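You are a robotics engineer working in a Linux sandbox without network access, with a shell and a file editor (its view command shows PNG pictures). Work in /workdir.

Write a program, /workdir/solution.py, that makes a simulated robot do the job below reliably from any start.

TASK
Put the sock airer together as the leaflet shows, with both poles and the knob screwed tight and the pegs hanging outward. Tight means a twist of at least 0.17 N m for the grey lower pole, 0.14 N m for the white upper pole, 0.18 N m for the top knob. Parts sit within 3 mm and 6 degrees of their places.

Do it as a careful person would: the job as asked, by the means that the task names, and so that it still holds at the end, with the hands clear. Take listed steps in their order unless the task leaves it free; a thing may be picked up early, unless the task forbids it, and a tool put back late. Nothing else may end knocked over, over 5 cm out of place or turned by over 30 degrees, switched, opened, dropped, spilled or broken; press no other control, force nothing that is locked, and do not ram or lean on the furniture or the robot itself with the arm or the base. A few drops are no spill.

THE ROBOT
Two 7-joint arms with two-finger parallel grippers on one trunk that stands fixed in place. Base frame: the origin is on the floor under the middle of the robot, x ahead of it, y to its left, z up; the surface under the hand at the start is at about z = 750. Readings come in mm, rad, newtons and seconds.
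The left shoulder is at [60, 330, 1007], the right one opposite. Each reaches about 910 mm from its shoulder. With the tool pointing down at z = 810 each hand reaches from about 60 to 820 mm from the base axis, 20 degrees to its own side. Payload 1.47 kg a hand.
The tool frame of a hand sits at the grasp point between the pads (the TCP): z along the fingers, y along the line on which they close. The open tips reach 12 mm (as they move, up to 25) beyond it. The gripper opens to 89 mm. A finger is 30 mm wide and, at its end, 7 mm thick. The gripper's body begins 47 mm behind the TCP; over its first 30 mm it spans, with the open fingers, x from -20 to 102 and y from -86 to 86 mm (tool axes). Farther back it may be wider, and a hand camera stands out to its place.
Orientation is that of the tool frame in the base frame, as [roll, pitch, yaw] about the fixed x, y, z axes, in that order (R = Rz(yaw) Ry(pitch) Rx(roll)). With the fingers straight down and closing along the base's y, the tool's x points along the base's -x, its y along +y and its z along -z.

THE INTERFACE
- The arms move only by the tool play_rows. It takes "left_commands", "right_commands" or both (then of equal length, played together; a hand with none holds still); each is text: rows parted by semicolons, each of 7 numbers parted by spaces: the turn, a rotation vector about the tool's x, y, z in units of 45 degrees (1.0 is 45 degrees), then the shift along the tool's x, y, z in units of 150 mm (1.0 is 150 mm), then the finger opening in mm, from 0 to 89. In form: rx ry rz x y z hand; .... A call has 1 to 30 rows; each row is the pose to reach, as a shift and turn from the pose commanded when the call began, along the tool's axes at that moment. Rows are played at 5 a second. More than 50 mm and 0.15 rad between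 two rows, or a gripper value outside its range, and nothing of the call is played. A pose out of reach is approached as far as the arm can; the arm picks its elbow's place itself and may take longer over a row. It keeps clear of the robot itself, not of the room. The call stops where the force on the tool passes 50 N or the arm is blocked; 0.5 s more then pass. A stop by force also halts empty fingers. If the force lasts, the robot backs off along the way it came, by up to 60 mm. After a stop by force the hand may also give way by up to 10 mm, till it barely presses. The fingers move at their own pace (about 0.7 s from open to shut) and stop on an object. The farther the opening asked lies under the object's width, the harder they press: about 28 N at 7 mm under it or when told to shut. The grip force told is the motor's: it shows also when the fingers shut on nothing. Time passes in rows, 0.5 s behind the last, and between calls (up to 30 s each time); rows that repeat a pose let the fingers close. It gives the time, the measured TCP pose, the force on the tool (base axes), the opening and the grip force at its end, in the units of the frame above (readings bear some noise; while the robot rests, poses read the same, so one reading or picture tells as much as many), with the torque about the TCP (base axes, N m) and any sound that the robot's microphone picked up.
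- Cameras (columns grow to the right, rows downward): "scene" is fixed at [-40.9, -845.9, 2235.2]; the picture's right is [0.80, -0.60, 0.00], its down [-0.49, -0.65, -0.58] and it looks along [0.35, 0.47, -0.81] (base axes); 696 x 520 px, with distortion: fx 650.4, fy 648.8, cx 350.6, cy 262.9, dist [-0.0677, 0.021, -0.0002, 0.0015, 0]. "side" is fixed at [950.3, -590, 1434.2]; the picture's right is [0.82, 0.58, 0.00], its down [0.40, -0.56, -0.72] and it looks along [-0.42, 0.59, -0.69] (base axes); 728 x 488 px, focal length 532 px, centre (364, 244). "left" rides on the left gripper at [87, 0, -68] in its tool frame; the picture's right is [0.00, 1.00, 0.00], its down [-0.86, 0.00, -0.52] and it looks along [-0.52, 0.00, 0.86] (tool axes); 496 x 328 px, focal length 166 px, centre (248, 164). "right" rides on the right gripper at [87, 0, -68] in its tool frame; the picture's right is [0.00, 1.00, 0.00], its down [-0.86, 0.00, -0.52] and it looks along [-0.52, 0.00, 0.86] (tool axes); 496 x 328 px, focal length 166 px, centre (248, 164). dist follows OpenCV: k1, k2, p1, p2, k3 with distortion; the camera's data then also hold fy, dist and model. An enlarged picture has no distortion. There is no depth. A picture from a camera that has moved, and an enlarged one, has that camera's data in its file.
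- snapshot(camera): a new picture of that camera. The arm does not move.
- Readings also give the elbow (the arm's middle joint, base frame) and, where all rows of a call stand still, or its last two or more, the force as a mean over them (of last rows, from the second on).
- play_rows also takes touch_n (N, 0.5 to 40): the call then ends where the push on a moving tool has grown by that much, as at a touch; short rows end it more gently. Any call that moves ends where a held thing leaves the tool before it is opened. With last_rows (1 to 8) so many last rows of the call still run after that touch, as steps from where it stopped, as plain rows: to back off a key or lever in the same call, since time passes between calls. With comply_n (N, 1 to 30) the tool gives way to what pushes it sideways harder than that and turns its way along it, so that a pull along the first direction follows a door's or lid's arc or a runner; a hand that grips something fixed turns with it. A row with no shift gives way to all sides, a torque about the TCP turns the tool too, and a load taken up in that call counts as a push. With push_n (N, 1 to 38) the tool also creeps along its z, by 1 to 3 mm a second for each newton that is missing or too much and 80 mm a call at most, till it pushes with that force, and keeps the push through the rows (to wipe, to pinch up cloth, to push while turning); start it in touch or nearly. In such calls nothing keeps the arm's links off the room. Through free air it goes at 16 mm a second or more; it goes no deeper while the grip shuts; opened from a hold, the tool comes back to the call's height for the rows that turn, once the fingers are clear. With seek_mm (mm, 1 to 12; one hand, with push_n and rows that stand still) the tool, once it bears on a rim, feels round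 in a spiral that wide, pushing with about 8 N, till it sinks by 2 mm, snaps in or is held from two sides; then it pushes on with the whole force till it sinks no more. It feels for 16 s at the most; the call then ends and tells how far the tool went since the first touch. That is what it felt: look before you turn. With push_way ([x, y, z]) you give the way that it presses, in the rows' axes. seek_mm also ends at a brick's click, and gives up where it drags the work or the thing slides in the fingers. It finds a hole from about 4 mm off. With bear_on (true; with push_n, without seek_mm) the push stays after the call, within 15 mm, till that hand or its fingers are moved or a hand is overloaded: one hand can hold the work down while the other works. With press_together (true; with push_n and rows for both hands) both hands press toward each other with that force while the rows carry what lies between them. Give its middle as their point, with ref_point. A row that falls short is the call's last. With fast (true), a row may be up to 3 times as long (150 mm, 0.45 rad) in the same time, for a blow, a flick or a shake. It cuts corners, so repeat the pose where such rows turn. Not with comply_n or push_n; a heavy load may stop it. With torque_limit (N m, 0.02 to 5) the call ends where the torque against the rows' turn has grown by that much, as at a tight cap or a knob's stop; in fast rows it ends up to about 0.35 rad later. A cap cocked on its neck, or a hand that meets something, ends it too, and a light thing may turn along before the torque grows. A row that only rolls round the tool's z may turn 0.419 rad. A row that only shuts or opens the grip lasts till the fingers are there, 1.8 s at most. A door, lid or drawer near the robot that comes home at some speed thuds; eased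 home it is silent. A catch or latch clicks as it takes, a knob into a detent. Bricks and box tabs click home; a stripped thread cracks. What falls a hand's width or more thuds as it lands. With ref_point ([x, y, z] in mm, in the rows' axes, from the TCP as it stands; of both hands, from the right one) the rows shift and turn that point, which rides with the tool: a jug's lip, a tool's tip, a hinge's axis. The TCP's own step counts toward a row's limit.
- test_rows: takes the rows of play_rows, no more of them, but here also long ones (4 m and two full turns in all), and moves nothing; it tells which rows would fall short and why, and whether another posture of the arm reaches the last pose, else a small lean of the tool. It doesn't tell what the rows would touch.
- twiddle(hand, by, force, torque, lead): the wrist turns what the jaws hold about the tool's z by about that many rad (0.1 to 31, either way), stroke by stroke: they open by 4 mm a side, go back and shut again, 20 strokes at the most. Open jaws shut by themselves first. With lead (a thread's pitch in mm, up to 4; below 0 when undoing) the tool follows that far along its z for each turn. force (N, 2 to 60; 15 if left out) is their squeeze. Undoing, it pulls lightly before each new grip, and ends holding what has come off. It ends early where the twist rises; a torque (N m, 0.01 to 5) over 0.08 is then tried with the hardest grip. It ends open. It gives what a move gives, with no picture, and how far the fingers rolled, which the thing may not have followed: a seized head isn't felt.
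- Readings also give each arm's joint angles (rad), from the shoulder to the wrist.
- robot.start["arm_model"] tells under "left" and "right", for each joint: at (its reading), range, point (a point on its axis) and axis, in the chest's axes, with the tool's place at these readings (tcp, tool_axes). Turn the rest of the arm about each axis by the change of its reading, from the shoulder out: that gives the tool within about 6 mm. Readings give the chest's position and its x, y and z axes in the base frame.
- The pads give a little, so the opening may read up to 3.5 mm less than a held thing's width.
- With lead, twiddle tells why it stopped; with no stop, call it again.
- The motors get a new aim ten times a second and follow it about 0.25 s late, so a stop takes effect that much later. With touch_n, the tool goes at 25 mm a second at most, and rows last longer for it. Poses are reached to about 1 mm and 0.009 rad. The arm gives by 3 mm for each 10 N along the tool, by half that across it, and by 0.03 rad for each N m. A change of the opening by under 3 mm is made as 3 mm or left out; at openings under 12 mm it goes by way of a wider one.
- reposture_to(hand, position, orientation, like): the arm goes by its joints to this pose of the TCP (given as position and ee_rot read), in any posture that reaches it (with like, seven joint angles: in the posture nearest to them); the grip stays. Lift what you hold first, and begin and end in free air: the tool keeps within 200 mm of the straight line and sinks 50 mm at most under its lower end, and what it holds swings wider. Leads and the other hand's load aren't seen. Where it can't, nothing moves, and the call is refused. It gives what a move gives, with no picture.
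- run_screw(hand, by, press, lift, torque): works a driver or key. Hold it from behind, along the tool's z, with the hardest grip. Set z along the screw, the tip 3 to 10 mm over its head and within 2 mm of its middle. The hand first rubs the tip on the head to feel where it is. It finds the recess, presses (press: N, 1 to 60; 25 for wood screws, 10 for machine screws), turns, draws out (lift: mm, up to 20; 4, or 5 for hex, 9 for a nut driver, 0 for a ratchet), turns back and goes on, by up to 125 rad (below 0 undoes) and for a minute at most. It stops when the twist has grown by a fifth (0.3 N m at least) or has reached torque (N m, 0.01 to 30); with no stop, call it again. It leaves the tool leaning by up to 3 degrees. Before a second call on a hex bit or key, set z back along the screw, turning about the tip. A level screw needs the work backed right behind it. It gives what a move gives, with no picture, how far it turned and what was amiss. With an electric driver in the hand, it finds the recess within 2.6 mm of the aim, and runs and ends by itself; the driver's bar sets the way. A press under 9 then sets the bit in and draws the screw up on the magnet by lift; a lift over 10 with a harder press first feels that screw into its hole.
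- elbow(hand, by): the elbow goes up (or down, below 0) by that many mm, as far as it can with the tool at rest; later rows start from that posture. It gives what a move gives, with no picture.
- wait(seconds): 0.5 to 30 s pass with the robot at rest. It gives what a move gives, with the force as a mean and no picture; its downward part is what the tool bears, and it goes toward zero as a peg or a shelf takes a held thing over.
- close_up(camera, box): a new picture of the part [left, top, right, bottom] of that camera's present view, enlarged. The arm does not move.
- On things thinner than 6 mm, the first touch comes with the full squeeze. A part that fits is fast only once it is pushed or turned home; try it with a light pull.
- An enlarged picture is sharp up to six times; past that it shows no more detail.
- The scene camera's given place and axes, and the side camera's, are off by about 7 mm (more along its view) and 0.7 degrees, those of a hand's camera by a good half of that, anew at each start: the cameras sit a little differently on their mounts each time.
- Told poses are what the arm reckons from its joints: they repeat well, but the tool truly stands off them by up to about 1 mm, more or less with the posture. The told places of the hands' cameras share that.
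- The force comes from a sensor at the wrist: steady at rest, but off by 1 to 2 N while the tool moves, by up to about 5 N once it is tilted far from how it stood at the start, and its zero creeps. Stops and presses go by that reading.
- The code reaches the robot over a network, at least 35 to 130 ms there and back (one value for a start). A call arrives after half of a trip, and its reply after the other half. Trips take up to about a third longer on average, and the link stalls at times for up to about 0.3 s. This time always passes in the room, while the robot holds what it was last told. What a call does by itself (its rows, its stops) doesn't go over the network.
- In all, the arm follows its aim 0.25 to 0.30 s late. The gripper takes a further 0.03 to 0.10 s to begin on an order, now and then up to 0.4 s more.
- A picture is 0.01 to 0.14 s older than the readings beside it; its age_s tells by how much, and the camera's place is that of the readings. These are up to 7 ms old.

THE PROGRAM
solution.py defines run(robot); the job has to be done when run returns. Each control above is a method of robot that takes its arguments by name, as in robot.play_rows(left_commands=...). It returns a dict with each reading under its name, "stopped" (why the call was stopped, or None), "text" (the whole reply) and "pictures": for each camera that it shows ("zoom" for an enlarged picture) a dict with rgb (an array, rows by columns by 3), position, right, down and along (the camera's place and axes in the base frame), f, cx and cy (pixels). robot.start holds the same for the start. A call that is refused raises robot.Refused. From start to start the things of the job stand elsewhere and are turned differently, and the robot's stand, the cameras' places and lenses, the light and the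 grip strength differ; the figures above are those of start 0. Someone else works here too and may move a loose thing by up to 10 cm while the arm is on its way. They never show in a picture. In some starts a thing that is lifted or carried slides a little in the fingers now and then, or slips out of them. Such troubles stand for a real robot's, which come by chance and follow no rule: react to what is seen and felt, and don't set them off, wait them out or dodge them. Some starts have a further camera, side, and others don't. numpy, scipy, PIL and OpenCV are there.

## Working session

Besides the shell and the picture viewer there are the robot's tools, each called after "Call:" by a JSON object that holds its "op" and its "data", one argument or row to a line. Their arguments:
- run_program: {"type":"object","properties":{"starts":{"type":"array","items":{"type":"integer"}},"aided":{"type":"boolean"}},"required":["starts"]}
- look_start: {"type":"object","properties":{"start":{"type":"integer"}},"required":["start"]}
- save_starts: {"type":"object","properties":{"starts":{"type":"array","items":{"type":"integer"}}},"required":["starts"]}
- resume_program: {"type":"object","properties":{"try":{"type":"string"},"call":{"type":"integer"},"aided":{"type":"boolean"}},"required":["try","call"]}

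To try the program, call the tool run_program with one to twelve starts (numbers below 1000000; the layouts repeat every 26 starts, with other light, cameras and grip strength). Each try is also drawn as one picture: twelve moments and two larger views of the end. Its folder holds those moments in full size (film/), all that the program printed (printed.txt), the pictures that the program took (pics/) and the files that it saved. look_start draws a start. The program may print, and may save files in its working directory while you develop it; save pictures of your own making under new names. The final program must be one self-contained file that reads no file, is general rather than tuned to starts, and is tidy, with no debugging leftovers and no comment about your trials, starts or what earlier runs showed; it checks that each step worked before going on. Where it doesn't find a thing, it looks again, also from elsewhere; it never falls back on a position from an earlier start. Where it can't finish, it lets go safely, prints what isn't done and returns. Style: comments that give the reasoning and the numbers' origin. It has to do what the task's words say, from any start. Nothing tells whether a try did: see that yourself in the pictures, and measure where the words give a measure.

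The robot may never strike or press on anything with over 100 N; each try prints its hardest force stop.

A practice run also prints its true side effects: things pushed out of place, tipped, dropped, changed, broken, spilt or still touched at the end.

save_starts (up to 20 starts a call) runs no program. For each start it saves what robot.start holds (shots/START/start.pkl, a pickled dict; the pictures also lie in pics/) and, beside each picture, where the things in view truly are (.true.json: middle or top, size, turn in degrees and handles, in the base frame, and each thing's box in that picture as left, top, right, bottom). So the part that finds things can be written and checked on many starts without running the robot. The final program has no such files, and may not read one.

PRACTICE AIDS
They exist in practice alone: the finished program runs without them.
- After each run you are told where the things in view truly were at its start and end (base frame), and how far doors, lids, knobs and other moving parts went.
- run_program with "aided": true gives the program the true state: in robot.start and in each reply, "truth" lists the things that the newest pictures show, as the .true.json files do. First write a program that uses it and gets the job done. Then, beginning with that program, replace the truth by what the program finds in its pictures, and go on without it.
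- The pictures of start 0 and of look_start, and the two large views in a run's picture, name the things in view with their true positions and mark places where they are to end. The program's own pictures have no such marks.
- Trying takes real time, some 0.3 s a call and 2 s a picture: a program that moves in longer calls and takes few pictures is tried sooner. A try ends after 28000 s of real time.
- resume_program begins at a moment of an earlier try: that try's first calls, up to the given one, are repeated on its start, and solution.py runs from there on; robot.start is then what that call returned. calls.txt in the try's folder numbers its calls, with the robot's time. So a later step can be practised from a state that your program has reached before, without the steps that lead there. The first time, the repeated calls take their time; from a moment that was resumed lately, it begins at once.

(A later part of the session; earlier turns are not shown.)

```bash
cd /workdir; ls; ls dev; wc -l src/*; diff -r src dev/v021/src
```

```text
build.py
dev
ev
fuzz
lg
mont.py
pics
rng
runs
shots
solution.py
src
start0
sv
tr
base0.py
cal.py
chaos.py
debug.py
drops.py
ed.py
ends.py
fallen.py
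finds.py
go.py
kin0.py
layouts
lineups.py
mock.py
mounts6.pkl
pegs.py
pegstat.py
pickstat.py
pics.py
resume.py
rp.py
st.py
surv.py
t.py
tools.py
v012
v014
v016
v017
v019
v020
v021
x1.py
x2.py
x3.py
x4.py
xlib.py
   321 src/a_geom.py
   123 src/b_shapes.py
   336 src/c_vision.py
   214 src/d_robot.py
   206 src/e_scene.py
    94 src/f_grasps.py
   326 src/g_survey.py
   265 src/h_handle.py
   444 src/z_job.py
  2329 total
diff -r src/c_vision.py dev/v021/src/c_vision.py
11,13c11,12
<     if tint == "orange":        # gloss pales a peg and bright light yellows it, but it stays redder than wood
<         least = np.minimum(0.5 - 0.46 * b / r, 0.33) - 0.05 * ramp(r, 110, 190)
<         return ramp(1 - g / r - np.maximum(least, 0.16), -0.02, 0.015) * ramp(r, 20, 30)
---
>     if tint == "orange":        # gloss pales a peg to the saturation of wood, but it stays redder
>         return ramp(1 - g / r - np.clip(0.5 - 0.46 * b / r, 0.16, 0.33), -0.02, 0.015) * ramp(r, 20, 30)
diff -r src/z_job.py dev/v021/src/z_job.py
164,165c164
<         """Picks up the nearest part of that step that the fingers get round. Failing that, it slides one
<         into the open, or else slides away a small part that lies within two fingers' thickness of one."""
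---
>         """Picks up the nearest part of that step that the fingers get round, or else slides one into the open."""
177,179c176
<             gaps = {other: min(map(other.gap, parts)) for other in self.loose if other.shape in {PEG, DISC, KNOB} - {step.shape}}
<             beside = sorted((other for other in gaps if gaps[other] < 26), key=gaps.get)
<             if not any(map(self.drag_out, lying * (step.shape is not ARM) + beside)):
---
>             if step.shape is ARM or not any(map(self.drag_out, lying)):
181d177
<             parts += beside
```

```bash
cd /workdir; cat src/z_job.py
```

```text
# ----------------------------------------------------------------------------------------
# The job.
# ----------------------------------------------------------------------------------------
class Step:
    """A step of the leaflet: parts of a shape go down over depth mm onto a base, to their seats
    in the airer's frame. Threaded parts stop short by their thread and are then twisted tight."""

    def __init__(self, shape, base, height, depth, radius=0.0, twist=0.0):
        self.shape, self.base, self.depth, self.twist, self.central = shape, base, depth, twist, not radius
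        self.seats = [spin @ shift(radius, 0, height) for spin in SIXTHS[:6 if radius else 1]]


# Each height is that of the parts under it.
STEPS = [Step(DISH, FOOT, 16, 18), Step(LOWER, FOOT, 20, 14, twist=0.17), Step(UPPER, LOWER, 90, 13, twist=0.14),
         Step(HUB, UPPER, 155, 58), Step(ARM, HUB, 175, 26, radius=22), Step(DISC, UPPER, 185, 28),
         Step(KNOB, UPPER, 201, 12, twist=0.18), Step(PEG, ARM, 185, 15, radius=120)]
# An arm droops over the hub's rim till the knob clamps it, and a peg leans by the play in its socket.
DROOP = {ARM: about(18 * X, turn(4 * DEG * Y)), PEG: turn(5 * DEG * Y)}
THREAD = 9.0            # mm, at most, by which a threaded part stands proud before it is turned
TWIST_MARGIN = 0.07     # N m: the wrist's torque reading is off by up to 0.03
LOW = (45, 58, 70)      # degrees off the vertical from which a camera sees under a hovering part
PASS_COST = 1.5         # what passing a part to the other hand counts, against an awkward grasp


class Job(Handling):
    def __init__(self, robot):
        super().__init__(robot)
        self.seats = {}         # where each fitted part belongs
        self.pending = None     # the part that is on the airer, but not yet seen to sit or not yet tight
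        self.last_hold = None   # the hand and the grasp with which that was put on
        self.landings = 0       # how often the present part has landed on a rim
        self.mishaps = Trouble, robot.Refused

    # -- getting ready --
    def survey(self):
        self.loose = []
        first = self.first_look()
        self.calibrate()
        self.seats[self.fitted[0]] = np.eye(4)
        views = {hand: self.overviews(hand) for hand in self.hands}
        self.fixtures[1:] = self.find_fixtures(sum(views.values(), first))
        if min(self.board.quality, self.rack.quality) < DOUBTFUL:
            raise Trouble("the board or the rack is not to be seen")
        for hand, shapes in zip(self.hands, ((DISH, HUB, DISC, KNOB, LOWER, UPPER), (ARM, PEG))):
            self.take_stock(hand, shapes, views[hand])
            if shapes := list(filter(self.missing, shapes)):
                self.take_stock(hand, shapes, self.overviews(hand, -90))
        self.fixtures = [body for body in self.fixtures if body.shape is not UNSURVEYED]
        self.look_closer()

    def site(self):
        """Where the foot is best drawn to: both hands have to reach over the whole airer, whose
        arms should not roof over the parts that are needed after them."""
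        now = self.airer.T[:3, 3]
        front = self.rack.T[0, 3] + TABLE_CORNER[0] + 90      # its rim 15 mm from the table's edge
        later = [body.middle[:2] for body in self.loose if body.shape in (DISC, KNOB, PEG)]

        def cost(spot):
            far = sum(max(0, norm(spot[:2] - hand.shoulder[:2]) - 530) for hand in self.hands)
            return far + 2 * max([0] + [210 - norm(spot[:2] - part) for part in later]) + 0.2 * norm(spot - now)

        spots = lattice((front, now[1] - 60, TABLE_Z), (max(front, now[0]), now[1] + 60, TABLE_Z), 10).reshape(-1, 3)
        for spot in sorted([now, *spots], key=cost):
            way = [Body(FOOT, pose(place)) for place in np.linspace(spot, now, 6, endpoint=False)]
            if spot is now or all(foot.gap(body, 15) > 12 for foot in way for body in self.fixtures + self.loose):
                return spot

    def draw_foot(self):
        """Slides the foot to its site. It is too heavy to lift; a pad pushes its stud, which lies
        loosely between the fingers, so that the hand may lean for reach."""
        for _ in range(3):
            foot, way = self.fitted[0], self.site() - self.airer.T[:3, 3]
            note("DRAW", way)  #DEV
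            if norm(way) < 25:
                return
            hands = self.hands[::1 if foot.middle[1] > 0 else -1]
            for lean, hand, k in itertools.product((0, 0.17, 0.3), hands, (1, -1)):
                approach = apply(turn(lean * unit(cross(foot.middle - hand.shoulder, Z))), -Z)
                T = frame_zy(apply(foot.world, (20 + 18 * lean) * Z) - tip_of(20) * approach, approach, k * way)
                access = self.access(hand, T, 12, [-HOVER * approach, way, way / 2], foot)
                if access:
                    break
            else:
                raise Trouble("the foot is out of reach")
            self.reach(hand, T @ shift(z=-HOVER), 20, access[1])
            before = foot.middle
            if self.refit_airer(hand.look(before, 85)) and norm(foot.middle - before) < 4:
                if not hand.line(T, 4, touch_n=TOUCH):
                    hand.line(pose(way + 14 * unit(way)) @ T, 5, touch_n=25)    # 6 mm of play, and the arm gives 8
                    if hand.force @ unit(way) < -4:                             # the foot drags with about 10 N
                        self.airer.T = shift(*(hand.T - T)[:2, 3] - 6 * unit(way)[:2]) @ self.airer.T
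                    hand.line(pose(-5 * unit(way)) @ hand.T)
                hand.line(hand.T @ shift(z=-HOVER), 10)
            self.find_airer()
        raise Trouble("the foot does not follow the hand")

    # -- fetching a part --
    def free_seats(self, step):
        return [seat for seat in step.seats if not any(self.seats[body] is seat for body in self.fitted)]

    def fitting(self, hand, grasp, step, margin=0):
        """A free seat that the hand reaches with that grasp while the other can watch: the seat,
        the tool's pose there, the opening and the joints above it; or None. A grasp that is only
        planned needs a margin (mm), as the part will not sit just so in the fingers.

        The loose hub tips under two arms on one side, so they are kept in balance; else they go on
        from the left, so as not to roof over the rack. Pegs go on from the right, since those
        that are passed to the left hand find the seats on the left easiest.
        """
        options = [(seat, self.airer.T @ seat @ spin @ grasp.T)
                   for seat in self.free_seats(step) * grasp.final for spin in spins_of(step.shape)]

        def cost(option):
            outward = apply(self.airer.T, option[0][:3, 3]) - hand.shoulder
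            load = sum((self.seats[body] for body in self.fitted if body.shape is ARM), option[0])[:2, 0]
            order = {PEG: outward[1] / 15, ARM: 20 * (norm(load) > 1.1) - norm(outward) / 30}.get(step.shape, 0)
            return angle(option[1][:2, 0], outward[:2]) / 2 - 3 * option[1][:2, 2] @ unit(outward[:2]) + order

        for seat, T in sorted(options, key=cost):
            ways = [(step.depth + 30) * Z, -HOVER * T[:3, 2]]
            # Lining up may lean the tool by 3 degrees, which moves the wrist by 14 mm.
            if all(hand.chain.may_reach(pose(way) @ T, 14 + 6 * margin) for way in ways):
                if access := self.access(hand, T, grasp.width, ways, need=margin - 0.5):
                    with hand.supposed(access[1]):
                        if step.shape is not PEG or self.can_watch(hand.other, self.mouth(step, seat), LOW):
                            return seat, T, *access
        return None

    def planner(self, step):
        """Gives plan(hand, grasp, passes): the next move on the way from that grasp to a seat
        with just so many passes from hand to hand, or None."""
        firm = sorted(grasps_of(step.shape), key=lambda grasp: grasp.cost + angle(grasp.T[:3, 2], -Z) * grasp.final)
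        firm = [grasp for grasp in firm if grasp.cost < (0.7 if step.shape is PEG else 1.25)]

        @functools.cache
        def plan(hand, grasp, passes):
            if not passes:
                return self.fitting(hand, grasp, step, margin=1)
            for taken in firm:
                if norm(taken.pads - grasp.pads) > 25 * (step.shape is PEG) and plan(hand.other, taken, passes - 1):
                    for spin in spins_of(step.shape)[::2]:
                        if meeting := self.meeting(hand, grasp, taken.spun(spin)):
                            return taken.spun(spin), *meeting
            return None

        return plan

    def best_pick(self, body, plan):
        """The hand, grasp, tool pose, opening and joints with which a part is easiest to bring to a seat; or None."""
        options = [(cost + PASS_COST * passes, passes, *pick) for cost, *pick in self.picks(body) for passes in range(4)]
        accesses = {}
        for _, passes, hand, grasp, T in sorted(options, key=lambda option: option[0]):
            if passes or grasp.final:
                if id(T) not in accesses:
                    accesses[id(T)] = self.access(hand, T, grasp.width, [-HOVER * T[:3, 2], HOVER * Z], body)
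                # For want of a plan with up to two passes, the part is taken to be set down in the open.
                if (accesses[id(T)] and (passes == 3 or plan(hand, grasp, passes))
                        and self.route(hand, T @ shift(z=-HOVER), accesses[id(T)][1], False)):
                    return hand, grasp, T, *accesses[id(T)]
        note("no grasp", body, len(accesses), sum(map(bool, accesses.values())))  #DEV
        return None

    def take(self, step, plan):
        """Picks up the nearest part of that step that the fingers get round. Failing that, it slides one
        into the open, or else slides away a small part that lies within two fingers' thickness of one."""
        if not any(body.shape is step.shape for body in self.loose):
            self.search(step.shape)
        parts = sorted((body for body in self.loose if body.shape is step.shape),
                       key=lambda body: norm(body.middle - self.airer.T[:3, 3]))
        lying = [body for body in parts if body.shape in (PEG, DISC) or abs(body.world[2, 2]) < 0.5]
        for body in parts:
            if pick := self.best_pick(body, plan):
                return self.pick(body, *pick)
            if body.shape is ARM and body in lying and self.drag_out(body):     # before the others roof it over
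                break
        else:
            gaps = {other: min(map(other.gap, parts)) for other in self.loose if other.shape in {PEG, DISC, KNOB} - {step.shape}}
            beside = sorted((other for other in gaps if gaps[other] < 26), key=gaps.get)
            if not any(map(self.drag_out, lying * (step.shape is not ARM) + beside)):
                self.misses.clear()
            parts += beside
        for body in parts:
            self.lose(body)
        raise Trouble(f"there is no getting at the {step.shape.name}")

    def fetch(self, step):
        """Gets a part of that step into a hand that can fit it; gives the hand and the fitting."""
        if not self.held:
            self.take(step, self.planner(step))
        for _ in range(4):
            hand, plan = self.left if self.left.held else self.right, self.planner(step)
            grasp = Grasp(inv(hand.held.T), hand.width, final=hand.grasp.final and self.landings < 5)
            self.landings *= grasp.final        # a hold that keeps failing is changed for another
            if fitting := self.fitting(hand, grasp, step):
                return hand, *fitting
            passing = plan(hand, grasp, 1) or plan(hand, grasp, 2)
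            if not passing:
                break
            self.hand_over(hand, *passing)
        self.set_down(self.left if self.left.held else self.right)
        raise Trouble(f"the {step.shape.name} cannot be fitted as it is held")

    # -- fitting it --
    def mouth(self, step, seat):
        """The top of what a part goes down over."""
        return apply(self.airer.T @ seat, step.depth * Z)

    def base_of(self, step, seat):
        return min((body for body in self.fitted if body.shape is step.base),
                   key=lambda body: norm(body.middle - apply(self.airer.T, seat[:3, 3])))

    def place_of(self, step, seat, body):
        """Where a part belongs, going by its base as that was measured. A round part keeps its turn."""
        base = self.base_of(step, seat)
        place = base.world @ inv(self.seats[base]) @ seat
        if not step.central:
            return place
        return pose(place[:3, 3]) @ swing(body.world[:3, 2], place[:3, 2]) @ pose(R=body.world[:3, :3])

    def line_up(self, hand, step, seat):
        """Measures the held part and its base in the same pictures, so that the errors of the
        arms' readings cancel, and gives the tool's pose with the part seated."""
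        body, base = hand.held, self.base_of(step, seat)
        point, radius = self.mouth(step, seat), max(55, body.shape.radius + 10)
        but = [body, *self.fitted] * (body.shape is not PEG)        # only a post is small enough to be hidden
        views = hand.look(point, radius) or hand.look()
        for enough in (LIKELY, DOUBTFUL):
            views += self.look_round(hand.other, point, radius, 2, but=but, seen=views, leans=LOW)
            found = self.refit_airer(views)
            if found and self.measure(body, views) > enough:
                break
        else:
            hand.line(shift(z=HOVER) @ hand.aim, 10)
            if not found:
                self.find_airer()
            raise Trouble(f"the {body.shape.name if found else 'airer'} is not where it was")
        if base.shape is ARM:       # it is clamped level, but has 2 degrees of play in its slot
            starts = [self.seats[base] @ turn(way) for way in (0 * Z, 0.02 * Z, -0.02 * Z, 0.02 * Y, -0.02 * Y)]
            self.measure(base, views, starts, (0.005, 0.005, 0.02, 0.5, 0.2, 0.3))
        free = {view.station: STATION_SLACK for view in views[1:]}
        free |= {body: (0.1, 3) if views[1:] else (0.005, 0.3), self.airer: (1e-4, 1e-4, 0.02, 2, 2, 0.5),
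                 base: (0.002 if step.central else 0.015, 0.3)}
        near = [other for other in self.fitted if other is base or other.distance(point[None], 99)[0] < 60]
        fit([body, *near], views, free, (2, 1.5, 1, 0.7, 0.7), self.fitted)
        note("lined up", len(views), body.quality, hand.grasp.T @ body.T, "base", base.quality, inv(self.seats[base]) @ base.T, self.airer.T[2, 3])  #DEV
        return self.place_of(step, seat, body) @ inv(body.T)

    def lift_off(self, hand, step, T, why):
        hand.line(shift(z=T[2, 3] + step.depth + 20 - hand.T[2, 3]) @ hand.T, 4, touch_n=12)
        raise Trouble(f"the {step.shape.name} {why}")

    def insert(self, hand, step, T):
        """Lowers the held part to T by feel. If it lands on a rim, it feels round for the way in; but
        rubbing would turn the wheel, so an arm or a peg is lifted, to be lined up anew."""
        def proud():
            return hand.T[2, 3] - T[2, 3] - THREAD * bool(step.twist)

        # From the third attempt on, the aim goes round by the golden angle, as far out as a part has play.
        aside = apply(turn(2.4 * self.landings * Z), 0.9 * (self.landings > 1) * X)
        hand.trim(pose(aside + (step.depth + 3) * Z) @ T, step=3, touch_n=TOUCH)
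        hand.line(shift(z=-9) @ hand.aim, 1, touch_n=3) or hand.line(shift(z=4 - step.depth) @ hand.aim, 2, touch_n=4)
        note("proud", (hand.T - T)[:3, 3], hand.force)  #DEV
        if proud() > 2.5 and step.central:
            hand.play([hand.aim] * 2, push_n=6, seek_mm=2.5, push_way=(-hand.T[2, :3]).tolist())
            note("proud after seek", (hand.T - T)[:3, 3])  #DEV
        if proud() > 2.8 or hand.width < EMPTY:
            self.landings += 1
            self.lift_off(hand, step, T, "does not go down")
        # What is let go under pressure jumps.
        hand.line(shift(z=max(T[2, 3], hand.T[2, 3]) - hand.aim[2, 3]) @ hand.aim)
        if not step.central:        # held far from its mouth, it may have swung up instead of going down
            body, before = hand.held, hand.held.T
            self.measure(body, self.glance(body.middle, body.shape.radius + 15), [before])
            note("down", body.quality, body.seen, inv(before) @ body.T)  #DEV
            if body.quality < (LIKELY if body.shape is PEG else 0.45) or not close(before, body.T, 3.5, 0.1):
                self.landings, body.T = self.landings + 1, before
                self.lift_off(hand, step, T, "has shifted in the fingers")

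    def sits(self, step, body, proud):
        """Whether a part is seen in its place, at most proud mm over it. In doubt, a hand looks from more sides."""
        seat, others = self.seats[body], self.fitted
        point, radius = apply(self.place_of(step, seat, body), body.shape.middle), max(55, body.shape.radius + 15)
        hand = min(self.hands, key=lambda hand: norm(hand.T[:3, 3] - point))
        views = self.glance(point, radius)
        for again in (False, True):
            if again:
                views += self.look_round(hand, point, radius, 2, but=self.fitted, seen=views, leans=(45, 58))
            self.fitted = [other for other in others if other is not body]
            found = self.refit_airer(views, [body])
            self.fitted, place = others, self.place_of(step, seat, body)
            starts = [shift(z=z) @ place @ DROOP.get(body.shape, np.eye(4)) @ shake
                      for shake in shakes_of(body.shape)[:1 + 8 * (again or body.shape is HUB)] for z in (0, 5, 10, step.depth)]
            self.measure(body, views, [inv(self.airer.T) @ T for T in starts])
            off = inv(self.place_of(step, seat, body)) @ body.world
            note("INSPECT", body, len(views), off, "z %.1f" % body.T[2, 3])  #DEV
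            # No part has more than 1 mm of play: one that has missed stands aside by its stud's width.
            if (body.quality > (DOUBTFUL if again else LIKELY) and off[2, 3] < proud and norm(off[:2, 3]) < 5
                    and norm(turn_of(off)) < (6 if body.shape is PEG else 9) * DEG):
                return True
        if body.quality > DOUBTFUL:
            return False
        body.T = seat
        self.lose(body) if found else self.find_airer()
        raise Trouble(f"the {step.shape.name} is not to be seen in its place")

    def take_back(self, step, body):
        """Takes a badly seated part off again. It is eased straight first: cocked, it would lift its base along."""
        hand, grasp = self.last_hold
        T, seated = body.world @ grasp.T, self.place_of(step, self.seats[body], body) @ grasp.T
        access = self.access(hand, T, grasp.width, [-HOVER * T[:3, 2]], body, need=0)
        if not access:
            raise Trouble(f"the {body.shape.name} sits badly and is out of reach")
        self.reach(hand, T @ shift(z=-HOVER), *access)
        self.close_on(hand, T, grasp, body)
        self.fitted.remove(body)
        hand.line(seated, 1, touch_n=4)
        self.lift_off(hand, step, seated, "does not sit in its place")

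    def put_on(self, step):
        hand, seat, T, opening, q = self.fetch(step)
        body = hand.held
        note("FIT", hand.side, step.shape.name, seat[:3, 3], T)  #DEV
        self.travel(hand, shift(z=step.depth + 30) @ T, q)
        try:
            for _ in range(3):
                if hand.line(shift(z=step.depth + 9) @ T, 5, touch_n=TOUCH):
                    hand.line(shift(z=8) @ hand.T)
                guess, T = T, self.line_up(hand, step, seat)
                if close(guess, T, 6, 0.1):
                    break
            self.insert(hand, step, T)
        except Trouble:
            if hand.width > EMPTY:
                raise
            print(f"The {body.shape.name} has slipped out of the fingers.")     # it may have fallen into its seat
        self.pending, self.seats[body], self.last_hold = body, seat, (hand, Grasp(inv(body.T), hand.width, final=True))
        self.fitted.append(body)
        self.let_go(hand, opening, self.airer)

    def tighten(self, step, body):
        """Screws a part down from straight above till the twist is reached, and sees that it is down."""
        grasp = grasps_of(step.shape)[0]
        axis = apply(body.world, grasp.pads)
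        options = [(hand, shift(*axis[:2], body.world[2, 3]) @ spin @ grasp.T)
                   for hand in sorted(self.hands, key=lambda hand: norm(hand.T[:3, 3] - axis))
                   for spin in sorted(spins_of(step.shape), key=lambda spin: -(spin @ grasp.T)[0, 0])]
        for hand, T in options:
            if access := self.access(hand, T, grasp.width, [HOVER * Z], body, need=0.5):
                break
        else:
            raise Trouble(f"the {step.shape.name} is out of reach")
        if step.shape is KNOB:      # the arms may swing round with it
            self.go_home(hand.other)
        self.reach(hand, shift(z=HOVER) @ T, *access)
        tight, stopped = False, hand.line(T, 4, touch_n=TOUCH)
        for _ in range(4):
            if not stopped:
                reply = hand.call("twiddle", hand=hand.side, by=18, force=20, torque=step.twist + TWIST_MARGIN, lead=1.25)
                tight = "rose to the torque" in reply["text"]
                stopped = reply["stopped"] or "stopped:" in reply["text"]
        self.let_go(hand, access[0])
        if not self.sits(step, body, 2.5) or not tight:
            raise Trouble(f"the {step.shape.name} is not screwed tight")
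        for part in self.fitted:        # all are clamped now
            part.T = self.seats[part]

    def fit_part(self, step):
        if self.pending not in self.fitted:
            self.put_on(step)
        body = self.pending
        if not self.sits(step, body, 3.5 + THREAD * bool(step.twist)):
            self.take_back(step, body)
        if step.twist:
            self.tighten(step, body)
        if body.shape is HUB:       # the airer's frame turns with its slots
            self.airer.T = pose(self.airer.T[:3, 3]) @ turn(heading(body.world) * Z)
        if step.central:
            body.T = self.seats[body]
        self.pending, self.landings = None, 0

    # -- the whole --
    def recover(self):
        """After trouble: sees what the hands still hold, and how, and looks for what has gone missing."""
        for hand in self.hands:
            if hand.held:
                hand.fingers(0)
                if hand.width < EMPTY:
                    print(f"The {hand.held.shape.name} has slipped out of the fingers.")
                    self.lose(hand.held)
                else:
                    self.check_held(hand)
        while self.last_seen and not self.held:
            self.look_for(*self.last_seen.pop(), 125)
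            self.look_closer()

    def persist(self, action, *arguments, attempts=16):
        for attempt in range(attempts):
            try:
                if attempt:
                    self.recover()
                return action(*arguments)
            except self.mishaps as mishap:
                note("TROUBLE", mishap)  #DEV
                if attempt == attempts - 1:
                    raise
                print(f"Trying again: {mishap}.")

    def assemble(self):
        self.persist(self.survey)
        checkpoint(self, "survey")  #DEV
        self.persist(self.draw_foot)
        self.build()

    def build(self):
        for step in STEPS:
            while self.free_seats(step):
                checkpoint(self, step.shape.name[:4] + str(len(self.free_seats(step))))  #DEV
                self.persist(self.fit_part, step)
        # A push of 2 N on an arm's end may have undone a thread. The knob's twist passes through all three.
        checkpoint(self, "last")  #DEV
        self.pending = next(body for body in self.fitted if body.shape is KNOB)
        self.persist(self.fit_part, next(step for step in STEPS if step.shape is KNOB))
        checkpoint(self, "end")  #DEV

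    def leave(self):
        """Sets down what the hands still hold, and takes them clear."""
        for hand in sorted(self.hands, key=lambda hand: not hand.held):
            with contextlib.suppress(*self.mishaps):
                if hand.held:
                    self.set_down(hand)
                self.go_home(hand)


def run(robot):
    job = Job(robot)
    globals()["_SCENE"] = job  #DEV
    try:
        job.assemble()
        print("The airer is put together.")
    except (Impasse, *job.mishaps) as mishap:
        left = [f"{len(job.free_seats(step))} x {step.shape.name}" for step in STEPS if job.free_seats(step)]
        print(f"Not done: {mishap}. Still to fit: {', '.join(left) or 'nothing'}. The threads have not had their last check.")
    finally:
        job.leave()
```

```bash
cd /workdir; cat src/f_grasps.py; cat /tmp/t14.py; cat dev/rp.py
```

```text
# ----------------------------------------------------------------------------------------
# The ways to hold each part. A final grasp is one with which the part can be fitted; from
# any other, the part is passed to the other hand.
# ----------------------------------------------------------------------------------------
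class Grasp:
    def __init__(self, T, width, cost=0.0, final=False):
        self.T, self.width, self.cost, self.final = T, width, cost, final
        self.pads = apply(T, (tip_of(width) - 6) * Z)

    def spun(self, spin):
        return Grasp(spin @ self.T, self.width, self.cost, self.final)


@functools.cache
def spins_of(shape):
    """The turns about its axis that make no difference to holding or fitting a part."""
    return [turn(yaw * DEG * Z) for yaw in range(0, 1 if shape in (ARM, PEG) else 360, 20)]


def pinches(point, closing, width, tilts, depth, cost=0.0, final=False, aside=0.0):
    """Grasps from the part's top, tilted about the closing line, with the tips depth beyond point."""
    grasps = []
    for tilt, k in itertools.product(tilts, (1, -1)):
        top = X if closing[2] == 1 else unit(closing * closing[2] - Z)
        approach = apply(turn(closing * tilt * DEG), top)
        tcp = point + approach * (depth - tip_of(width)) + aside * cross(closing, approach)
        grasps.append(Grasp(frame_zy(tcp, approach, k * closing), width, cost, final))
    return grasps


def peg_grasps():
    """A peg lies any way up, so each pair of its faces is tried from all round. The less of
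    the faces the pads cover, the more a grasp costs. Only the first three will do for fitting it."""
    faces = (((12, 0, -40), (21.9, 0, -15), Y, 9.9, 0.0),               # the jaws, as they close
             ((-6.5, 0, 0), (6.5, 0, 16), Y, 13, 0.0),                  # the socket
             ((7.7, -6.5, 0), (7.7, 6.5, 16), X, 28.4, 0.0),            # the socket and the handles
             ((16.95, -4.5, -40), (16.95, 4.5, -14), X, 9.9, 0.01),     # the jaws, across: a finger is where the arm ends
             ((-6.5, -6.5, 7.95), (6.5, 6.5, 7.95), Z, 15.9, 0.1),      # the socket's two mouths
             ((12, 0, 10), (21.9, 0, 18), Y, 16.8, 0.7))                # the handles' ends, on which it can swing
    depths = [(6.5, 0), (3, 0), (-1, 0)] + [(d, k * a) for d, a in ((6.5, 7), (3, 7), (1, 8), (2.5, 12)) for k in (1, -1)]
    grasps = []
    for (low, high, closing, width, cost), (depth, aside) in itertools.product(faces, depths):
        face = lattice(low, high, 1.0).reshape(-1, 3)
        for grasp in pinches(np.add(low, high) / 2, closing, width, np.arange(16) * 22.5, depth, cost, aside=aside):
            x, _, z = apply(inv(grasp.T), face).T
            area = np.sum((np.abs(x) < 15) & (z < tip_of(width)))
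            if area > 35 and Body(gripper(width, False), grasp.T).distance(PEG.wire).min() > -0.3:
                grasp.cost += 100 / area
                grasp.final = bool(grasp.T[2, 2] < -0.3 and area > 60 and not cost)
                grasps.append(grasp)
    return grasps


def side_pinches(points, closing, width, holds):
    """Grasps all along a fallen rod or bar. Each of the holds is a lean along it, a depth and a shift
    aside: the more the hand leans, the more the pads hold with a corner, to stay off the ground."""
    return [grasp for point, (lean, depth, aside), k, side in itertools.product(points, holds, (1, -1), (1, -1))
            if (lean or k > 0) and (closing[2] or side > 0)
            for grasp in pinches(point, closing, width, [90 * side + k * lean], depth,
                                 1.3 + lean / 100 + 2 / (2 + depth), aside=k * aside)]


@functools.cache
def grasps_of(shape):
    if shape is DISH:       # wider than the hand opens: by the wall, which leans out by 14 degrees
        rim = np.array([59.4, 0, 18]), apply(turn(14 * DEG * Y), X), 3
        return pinches(*rim, [0], 11, 0, True) + pinches(*rim, [20, -20], 6, 1, True)
    fallen = np.outer((16, 32, 48), Z), Y
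    holds = [(lean, depth, aside) for lean, aside in ((0, 0), (20, 8), (40, 10)) for depth in (7.5, 4)]
    if shape is LOWER:
        return (pinches(70 * Z, Y, 24, [0], 28, 0, True) + pinches(52 * Z, Y, 24, [25, 35, 45], 12, 0, True)
                + pinches(52 * Z, Y, 24, [55, 70, 90], 9, 0.5, True) + pinches(16 * Z, Y, 24, [90, 115], 8, 0.5)
                + side_pinches(*fallen, 24, holds))
    if shape is UPPER:      # from straight above, its rod ends 3 mm short of the palm
        return (pinches(64 * Z, Y, 22, [0], 11, 0, True) + pinches(46 * Z, Y, 22, [45], 10, 0, True)
                + pinches(46 * Z, Y, 22, [55, 70, 90], 8, 0.5, True) + pinches(16 * Z, Y, 22, [90, 115], 7, 0.5)
                + side_pinches(*fallen, 22, holds))
    if shape is HUB:
        return (pinches(28 * Z, Y, 80, [0], 18, 0, True) + pinches(20 * Z, Y, 80, [20, 40], 8, 0.5, True)
                + pinches(14 * Z, Y, 80, [135, 180], 0, 1) + pinches(np.array([-28, 0, 14]), Z, 28, [0], 6, 1.2))
    if shape is DISC:       # by the boss, or across the plate
        return (pinches(16 * Z, Y, 28, [0], 10, 0, True) + pinches(11 * Z, Y, 28, [10, 20, 35], 2.5, 0.5, True, 9)
                + pinches(2 * Z, Y, 68, [180], 6, 1))
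    if shape is KNOB:
        return (pinches(20 * Z, Y, 30.4, [0], 15, 0, True) + pinches(12 * Z, Y, 30.4, [10, 20, 35], 4, 0.5, True, 8)
                + pinches(5 * Z, Y, 30.4, [90], 10, 1, False, 12) + pinches(0 * Z, Y, 30.4, [180], 8, 1)
                + pinches(20 * Z, Y, 30.4, [0], 6, 1, True))
    if shape is ARM:        # across the bar, best between the rack's two rails
        tops = [(42, [0], 0), (42, [20, -20, 35, -35], 0.3)] + [(x, [0, 25, -25], 0.8 + x / 250) for x in (50, 64, 78)]
        return [*(grasp for x, tilts, cost in tops for grasp in pinches(np.array([x, 0, 5]), Y, 8, tilts, 8, cost, True)),
                *side_pinches(lattice((21, 0, 4.9), (77, 0, 4.9), 7).reshape(-1, 3), Z, 9.8, ((0, 2, 0), (20, 1, 12), (40, 0.5, 13)))]
    return peg_grasps()


exec(open('/workdir/dev/rp.py').read())
S=homed(job('017_start50/state_arm1.pkl')); L,F=pickle.load(open('/tmp/s206.pkl','rb'))
S.loose=[Body(SHAPES[n],T) for n,T in L if n=='peg' or T[0,3]>690]+[b for b in S.loose if b.shape in (DISC,KNOB)]; S.fixtures=[Body(SHAPES[n],T) for n,T in F]; S.rack=S.fixtures[2]; step=STEPS[4]
class Did(Exception): pass
def pick(body,hand,grasp,T,opening,q): raise Did('pick %s w%d c%.1f f%d tilt%d open%d'%(hand.side[0],grasp.width,grasp.cost,grasp.final,angle(T[:3,2],-Z)/DEG,opening),hand,grasp)
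S.pick=pick
def note(*a):
    if a[0]=='DRAG': raise Did('drag',a[2],a[3],a[4][:3,3],a[5])
keep0=[b.T for b in S.loose]
for depth in (None,3,1):
    for b,T in zip(S.loose,keep0): b.T=T
    if depth: grasps_of(ARM).extend(g for x in (42,64,78) for g in pinches(np.array([x,0,5]),Y,8,[0],depth,1.3,True))
    for k in range(3):
        t=time.time()
        try: S.take(step,S.planner(step))
        except Did as d:
            print(depth,d.args[0],*([d.args[1].middle,*d.args[2:]] if d.args[0]=='drag' else []),'%.0fs'%(time.time()-t))
            if d.args[0]!='drag': break
            d.args[1].T=pose(d.args[2])@d.args[1].T
exec(open('/workdir/dev/st.py').read())
_t=open('/workdir/dev/tools.py').read(); import json
exec(_t[_t.index('def told'):_t.index('def fit_shape')]); exec(_t[_t.index('SHAPES='):_t.index('def camera_of')]); exec(open('/workdir/dev/pics.py').read())
```

```bash
cd /workdir; cat src/h_handle.py
```

```text
# ----------------------------------------------------------------------------------------
# Handling: taking, passing and setting down.
# ----------------------------------------------------------------------------------------
HOVER = 45.0        # the last mm before a grasp are gone straight, by feel
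TOUCH = 6.0         # N: well over the 1 to 2 N by which the force is off while the tool moves
EMPTY = 1.5         # mm: fingers that shut farther hold nothing, not even the dish's wall


def steps_of(way):
    """Points along a way, closer together than a finger is wide."""
    return np.linspace(way, 0, int(norm(way) / 16) + 1, endpoint=False)


def confirmed(body, expected):
    """Whether a fit can be believed. A poor one can, if it has ended where the part was expected."""
    return body.quality > (0.4 if close(expected, body.T, 2, 0.04) else DOUBTFUL)


class Handling(Survey):
    def access(self, hand, T, width, ways, part=None, need=1.0, spares=(12, 7, 4), touching=False):
        """Whether the hand can shut on a part or open at T, coming and going along the ways.

        Gives the widest opening that is clear and the joints at the first way's far end, or None.
        """
        obstacles = [body for body in self.bodies if body is not part]
        shut = [Body(gripper(round(width)), pose(step) @ T) for way in ways for step in steps_of(way)]
        if not hand.chain.may_reach(T) or self.gap([Body(shut[0].shape, T), *shut], obstacles, 3, need) < need:
            return None
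        for spare in spares:
            opening = min(WIDE_OPEN, round(width + 2 * spare))
            movers = [Body(gripper(opening), T @ shift(z=-back)) for back in (0, 10, 25, HOVER)]
            if self.gap(movers, obstacles + [part] * bool(part and not touching), 3, need) >= need:
                q = hand.chain.posture(*[pose(way) @ T for way in ways], T)
                if q is None or min(self.limb_gap(hand, joints, False) for joints in (q, hand.chain.solve(T, q))) < 2:
                    return None
                return opening, q
        return None

    def reach(self, hand, T, opening, q):
        """Travels to T with that opening, by way of home if the fingers have no room for it where they are."""
        if self.gap([Body(gripper(opening), hand.T)], self.obstacles(hand)) < 5:
            self.go_home(hand)
        hand.fingers(opening)
        self.travel(hand, T, q)

    def untried(self, T):
        return not any(close(T, other, 8, 0.25) for other in self.misses)

    def picks(self, body, spare=10):
        """The ways worth trying to take a part where it lies: cost, hand, grasp and tool pose."""
        skews = (0, 0.2, -0.2, 0.4, -0.4) if body.shape in (ARM, PEG) else (0,)     # it rolls that far as the pads shut on it
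        for grasp, spin in itertools.product(grasps_of(body.shape), spins_of(body.shape)):
            square = body.world @ spin @ grasp.T
            for skew, hand in itertools.product(skews, self.hands) if square[2, 2] < -0.55 else ():
                T = shift(z=11 * abs(skew)) @ square @ about(tip_of(grasp.width) * Z, turn(skew * X))
                outward = T[:3, 3] - hand.shoulder
                if hand.chain.may_reach(T, spare) and (not skew or grasp.width < 15) and self.untried(T):
                    awkward = angle(T[:3, 2], -Z) + 0.1 * angle(T[:2, 0], outward[:2]) ** 2 + 8 * abs(skew)
                    yield grasp.cost + awkward + max(0, -hand.sign * T[1, 3]) / 100, hand, grasp, T

    def close_on(self, hand, T, grasp, body):
        """Goes the last way to T by feel and shuts the fingers; backs off if the part is not between them."""
        opening, began = hand.opening, T @ shift(z=5 - HOVER)
        stopped = hand.line(began, touch_n=TOUCH) or hand.line(T, 4, touch_n=TOUCH)
        if stopped and apart(hand.T, T)[0] < 3:     # the tips have met what the part lies on
            stopped = hand.line(hand.T @ shift(z=-1))
        if not stopped:
            hand.fingers(0)
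        if stopped or not max(EMPTY, grasp.width - 5) < hand.width < grasp.width + 6:
            width = hand.width
            hand.fingers(opening)
            hand.line(began, 10)
            self.misses.append(T)
            raise Trouble(f"the fingers {'met something' if stopped else f'shut to {width} mm'} at the {body.shape.name}")
        body.ride_on(hand)
        hand.held, hand.grasp = body, grasp

    def pick(self, body, hand, grasp, T, opening, q):
        note("PICK", hand.side, body, "w", grasp.width, "cost", grasp.cost, grasp.final, T, opening)  #DEV
        self.reach(hand, T @ shift(z=-HOVER), opening, q)
        # It may have been moved meanwhile. Its height is known, so one picture tells where it is.
        relative = inv(body.T) @ T
        quality = self.measure_flat(body, hand.look(body.middle, body.shape.radius + 5))
        moved = (body.T @ relative - T)[:3, 3]
        note("hover", quality, moved)  #DEV
        try:
            if quality < DOUBTFUL or norm(moved) > 5:
                self.misses.append(T)
                raise Trouble(f"the {body.shape.name} is not where it was")
            self.close_on(hand, body.T @ relative if body.shape in (ARM, PEG) else pose(moved) @ T, grasp, body)
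        except Trouble:
            self.lose(body)
            raise
        self.loose.remove(body)
        # The pads centre and square what they shut on.
        planned = min((inv(spin @ grasp.T) for spin in spins_of(body.shape)), key=lambda T: apart(T, body.T)[1])
        starts = [planned, body.T]
        stopped = hand.line(shift(z=15) @ hand.aim, 3, touch_n=12) or hand.line(shift(z=HOVER - 15) @ hand.aim, 10)
        if stopped:
            raise Trouble(f"lifting the {body.shape.name} was stopped: {stopped}")
        self.check_held(hand, starts)

    def ways_out(self, body):
        """The free ways for a part to slide that give the fingers more room, the best first."""
        others = [other for other in self.bodies if other is not body]
        picks = [pick for pick in sorted(self.picks(body, -120), key=lambda pick: pick[0])
                 if Body(gripper(round(pick[2].width), False), pick[3]).lowest > body.lowest][:160:4]

        def free(way):
            path = [Body(body.shape, pose(step + 4 * Z) @ body.world) for step in steps_of(way)]
            inward = self.edge_distance(body.middle + way) >= min(25, self.edge_distance(body.middle))
            return inward and self.gap(path, others, 1) >= 0

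        def gain(way):
            hands = [Body(gripper(min(WIDE_OPEN, round(grasp.width + 14))), pose(way + 3 * Z) @ T)
                     for _, hand, grasp, T in picks if hand.chain.may_reach(pose(way + HOVER * Z) @ T, 10)]
            return 6 * np.sqrt(sum(self.gap([hand], others, 5, 3) > 3 for hand in hands)) - norm(way) / 20

        ways = [far * (self.rack.T @ turn(yaw * DEG * Z))[:3, 0]
                for far in (20, 35, 55, 80, 120, 170, 230) for yaw in range(0, 360, 30)]
        gains = [(gain(way), way) for way in filter(free, ways)]
        return [way for gain, way in sorted(gains, key=lambda pair: -pair[0]) if gain > -2]

    def drags(self, body):
        """The ways worth trying to slide a part with the shut fingertips: hand, tool pose, way, and whether
        they push it from behind or, for want of room, draw it along under them. Pushed at an end, it at
        least swings out. The hand may lean toward its shoulder for reach, or another way for room."""
        middle = np.array((17, 0, -9) if body.shape is PEG else body.shape.middle)      # a peg, by its clip
        size, ways = body.shape.high - body.shape.low, self.ways_out(body)
        for behind, share in ((True, 0), (True, 0.4), (True, -0.4), (False, 0)):
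            point = apply(body.world, middle + share * size * (size == size.max()))
            top = point + 99 * Z * max(0, 1 - body.entry(point + 99 * Z, point[None], 0)[0])
            for way, hand in itertools.product([way for way in ways if not share or norm(way) < 40][:20], self.hands_for(top)):
                inward, away, along = (cross(Z, unit(toward * (1, 1, 0)))
                                       for toward in (hand.shoulder - top, top - self.airer.T[:3, 3], way))
                leans = (0 * Z, 0.3 * inward, 0.6 * inward, 0.6 * away, 0.3 * along, 0.3 * (along + inward))
                for lean, yaw in itertools.product(leans, (90, -90, 0, 45, -45)):
                    T = pose(top) @ turn(lean) @ turn(yaw * DEG * Z) @ DOWN @ shift(z=-tip_of(0))
                    if hand.chain.may_reach(T):
                        tips = Body(gripper(0, False), shift(z=top[2] - (4.5 if behind else 1) - Body(gripper(0), T).lowest) @ T)
                        while behind and tips.gap(body, 3) < 2:
                            tips.T = pose(-3 * unit(way)) @ tips.T
                        if self.untried(tips.T):
                            yield hand, tips.T, way + 4 * behind * unit(way), behind

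    def drag_out(self, body):
        """Slides a part that the fingers cannot get round into the open, and tells whether there was a way to."""
        for hand, T, way, behind in self.drags(body):
            access = self.access(hand, T, 0, [-HOVER * T[:3, 2], way], body, spares=[0], touching=not behind)
            if access and self.route(hand, T @ shift(z=-HOVER), access[1], False):
                note("DRAG", hand.side, body, way, T, behind)  #DEV
                self.misses.append(T)
                self.reach(hand, T @ shift(z=-HOVER), *access)
                stopped = hand.line(T @ shift(z=0 if behind else -4), 4, touch_n=TOUCH)
                unloaded = hand.force[2]
                while not (behind or stopped) and hand.force[2] < unloaded + 4:     # till the tips press with 4 N
                    stopped = hand.line(shift(z=-1) @ hand.aim) or hand.T[2, 3] < T[2, 3] - 4
                if not stopped:
                    hand.line(pose(way) @ hand.aim, 3, touch_n=10)
                hand.line(hand.T @ shift(z=-HOVER), 10)
                return True
        return False

    def check_held(self, hand, starts=()):
        """Measures how a part sits in the fingers. The hand's own camera sees the plane in which
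        it may slide edge-on, so it can only confirm; if it does not, the other hand has to look."""
        body = hand.held
        before, starts = body.T, [*starts, body.T]
        views = hand.look(body.middle, body.shape.radius + 8)
        if self.measure(body, views, starts) < LIKELY:
            body.T, shown = before, shift(440, 40 * hand.sign, 1060 + body.shape.radius / 2) @ DOWN
            self.visit(hand, shown, hand.chain.posture(shown), 15)
            middle, views = apply(hand.T, tip_of(hand.width) * Z), hand.look(body.middle, body.shape.radius + 8)
            views += self.look_round(hand.other, middle, 1.6 * body.shape.radius, 2, 280, [body], views, leans=(50, 70))
            starts += [starts[0] @ shake for shake in shakes_of(body.shape)]
            if body.shape.tint in ("orange", "teal", "blue"):
                starts += [inv(hand.T) @ T for _, T in carve(body.shape, views, middle, 0.7 * body.shape.radius, self.things)]
            pivots = [about(tip_of(hand.width) * Z, turn(a * DEG * Y)) @ before for a in (25, -25, 45, -45, 70, -70)]
            self.measure(body, views, starts + pivots)
        note("held", body.quality, len(views), inv(before) @ body.T)  #DEV
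        if not confirmed(body, before):
            body.T = before
            self.set_down(hand)
            raise Trouble(f"how the {body.shape.name} sits in the fingers is not to be seen")

    def let_go(self, hand, opening, carrier=None):
        """Opens the fingers, by a little first so as not to flick the part, and backs off."""
        if hand.held and hand.held.carrier is hand:
            hand.held.ride_on(carrier)
        hand.held = None
        hand.fingers(min(opening, hand.width + 8))
        hand.aim = hand.T
        hand.fingers(opening)
        hand.line(hand.aim @ shift(z=-HOVER), 10)

    def meeting(self, giver, given, taken):
        """Where the part is best passed on, above the airer's top: its pose, and each arm's joints; or None."""
        taker = giver.other
        if norm(given.pads - taken.pads) < 15 or any(
                Body(gripper(min(WIDE_OPEN, round(given.width + more))), given.T).gap(
                    Body(gripper(min(WIDE_OPEN, round(taken.width + 20 - more))), taken.T), 5) < 4 for more in (0, 20)):
            return None
        middle = (given.pads + taken.pads) / 2
        facing = swing(given.T[:3, 2] - taken.T[:3, 2], -giver.sign * Y) @ pose(-middle)
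        x, y = self.airer.T[:2, 3]
        poses = [shift(x + 20, y / 2 + aside, 1050) @ turn(yaw * DEG * Z) @ turn(roll * DEG * Y) @ facing
                 for aside in (-90, 0) for yaw in (0, 25, -25) for roll in range(0, 360, 30)]
        ahead, pointing = unit(0.4 * X - Z), given.T[:3, 2] + taken.T[:3, 2]      # the hands point down and forward most easily
        for P in sorted(poses, key=lambda P: -round(ahead @ P[:3, :3] @ pointing, 1))[:36]:
            A, B = P @ given.T, P @ taken.T
            qa = giver.chain.posture(A, A @ shift(z=-HOVER))
            qb = None if qa is None else taker.chain.posture(B @ shift(z=-HOVER), B, B @ shift(z=-3 * HOVER))
            if qb is not None and self.untried(B @ shift(z=-HOVER)):
                limbs = giver.chain.limbs(qa)[:, None] - taker.chain.limbs(taker.chain.solve(B, qb))
                hands = [Body(gripper(WIDE_OPEN), T) for T in (A, B)]
                if min((norm(limbs) - LIMB_RADII - LIMB_RADII[:, None]).min(), self.gap(hands, self.bodies),
                       self.limb_gap(giver, qa, False), self.limb_gap(taker, qb, False)) > 20:
                    return P, qa, qb
        return None

    def hand_over(self, giver, taken, P, qa, qb):
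        body, taker = giver.held, giver.other
        note("PASS", giver.side, body.shape.name, "to w", taken.width, taken.T, taken.final, P)  #DEV
        if self.hand_gap(giver, qa, 25) < 25:
            self.go_home(taker)
        A, B, before = P @ inv(body.T), P @ taken.T @ shift(z=-HOVER), body.T
        self.travel(giver, A, qa)
        self.reach(taker, B, min(WIDE_OPEN, round(taken.width + 20)), qb)
        if not (close(giver.T, A, 10, 0.1) or self.follow(giver, self.route(giver, A, qa, detours=80))):    # it has made way
            self.misses.append(B)
            raise Trouble("the hands are in each other's way")
        self.measure(body, self.glance(body.middle, body.shape.radius + 5))
        note("passing", body.quality, inv(before) @ body.T)  #DEV
        if not confirmed(body, before) or apart(before, body.T)[1] > 0.35:
            raise Trouble(f"the {body.shape.name} has shifted in the fingers")
        self.close_on(taker, body.world @ taken.T, taken, body)
        self.let_go(giver, giver.width + 20)
        body.T = inv(taken.T)
        self.check_held(taker)

    def set_down(self, hand):
        """Lowers what the hand holds onto a free spot, upright if it can stand, and lets go."""
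        body = hand.held
        tools = [turn(yaw * DEG * Z) @ DOWN for yaw in range(-90, 91, 45)]
        upright = [spin @ inv(body.T) for spin in spins_of(body.shape)[::2]] * (body.shape not in (ARM, PEG))
        spots = lattice(self.rack.T[:2, 3] - (130, 160), self.board.T[:2, 3] + (130, 260), 20).reshape(-1, 2)
        spots = spots[np.argsort(norm(spots - hand.home[:2, 3] - (130, 0)))]
        for group, spot in itertools.product((upright, tools), spots):
            around = circle(30) * (body.shape.radius + 5) + (*spot, TABLE_Z)
            under, over = (np.min([other.distance(around + z * Z) for other in self.bodies], 0) for z in (4, 14))
            if over.min() < 5 or under.min() < 0 <= under.max():
                continue
            for tool in group:
                placed = Body(body.shape, tool @ body.T)
                T = shift(*spot - placed.middle[:2], TABLE_Z + BOARD_THICK * (under.min() < 0) + 4 - placed.lowest) @ tool
                free = self.gap([Body(body.shape, T @ body.T)], self.bodies) > 2
                if access := free and self.access(hand, T, hand.width, [HOVER * Z, -HOVER * T[:3, 2]]):
                    note("SET DOWN", hand.side, body.shape.name, T)  #DEV
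                    self.travel(hand, shift(z=HOVER) @ T, access[1])
                    hand.line(shift(z=-30) @ T, 2, touch_n=4)
                    self.let_go(hand, access[0])
                    return self.lose(body)
        raise Trouble(f"there is no room to set the {body.shape.name} down")
```

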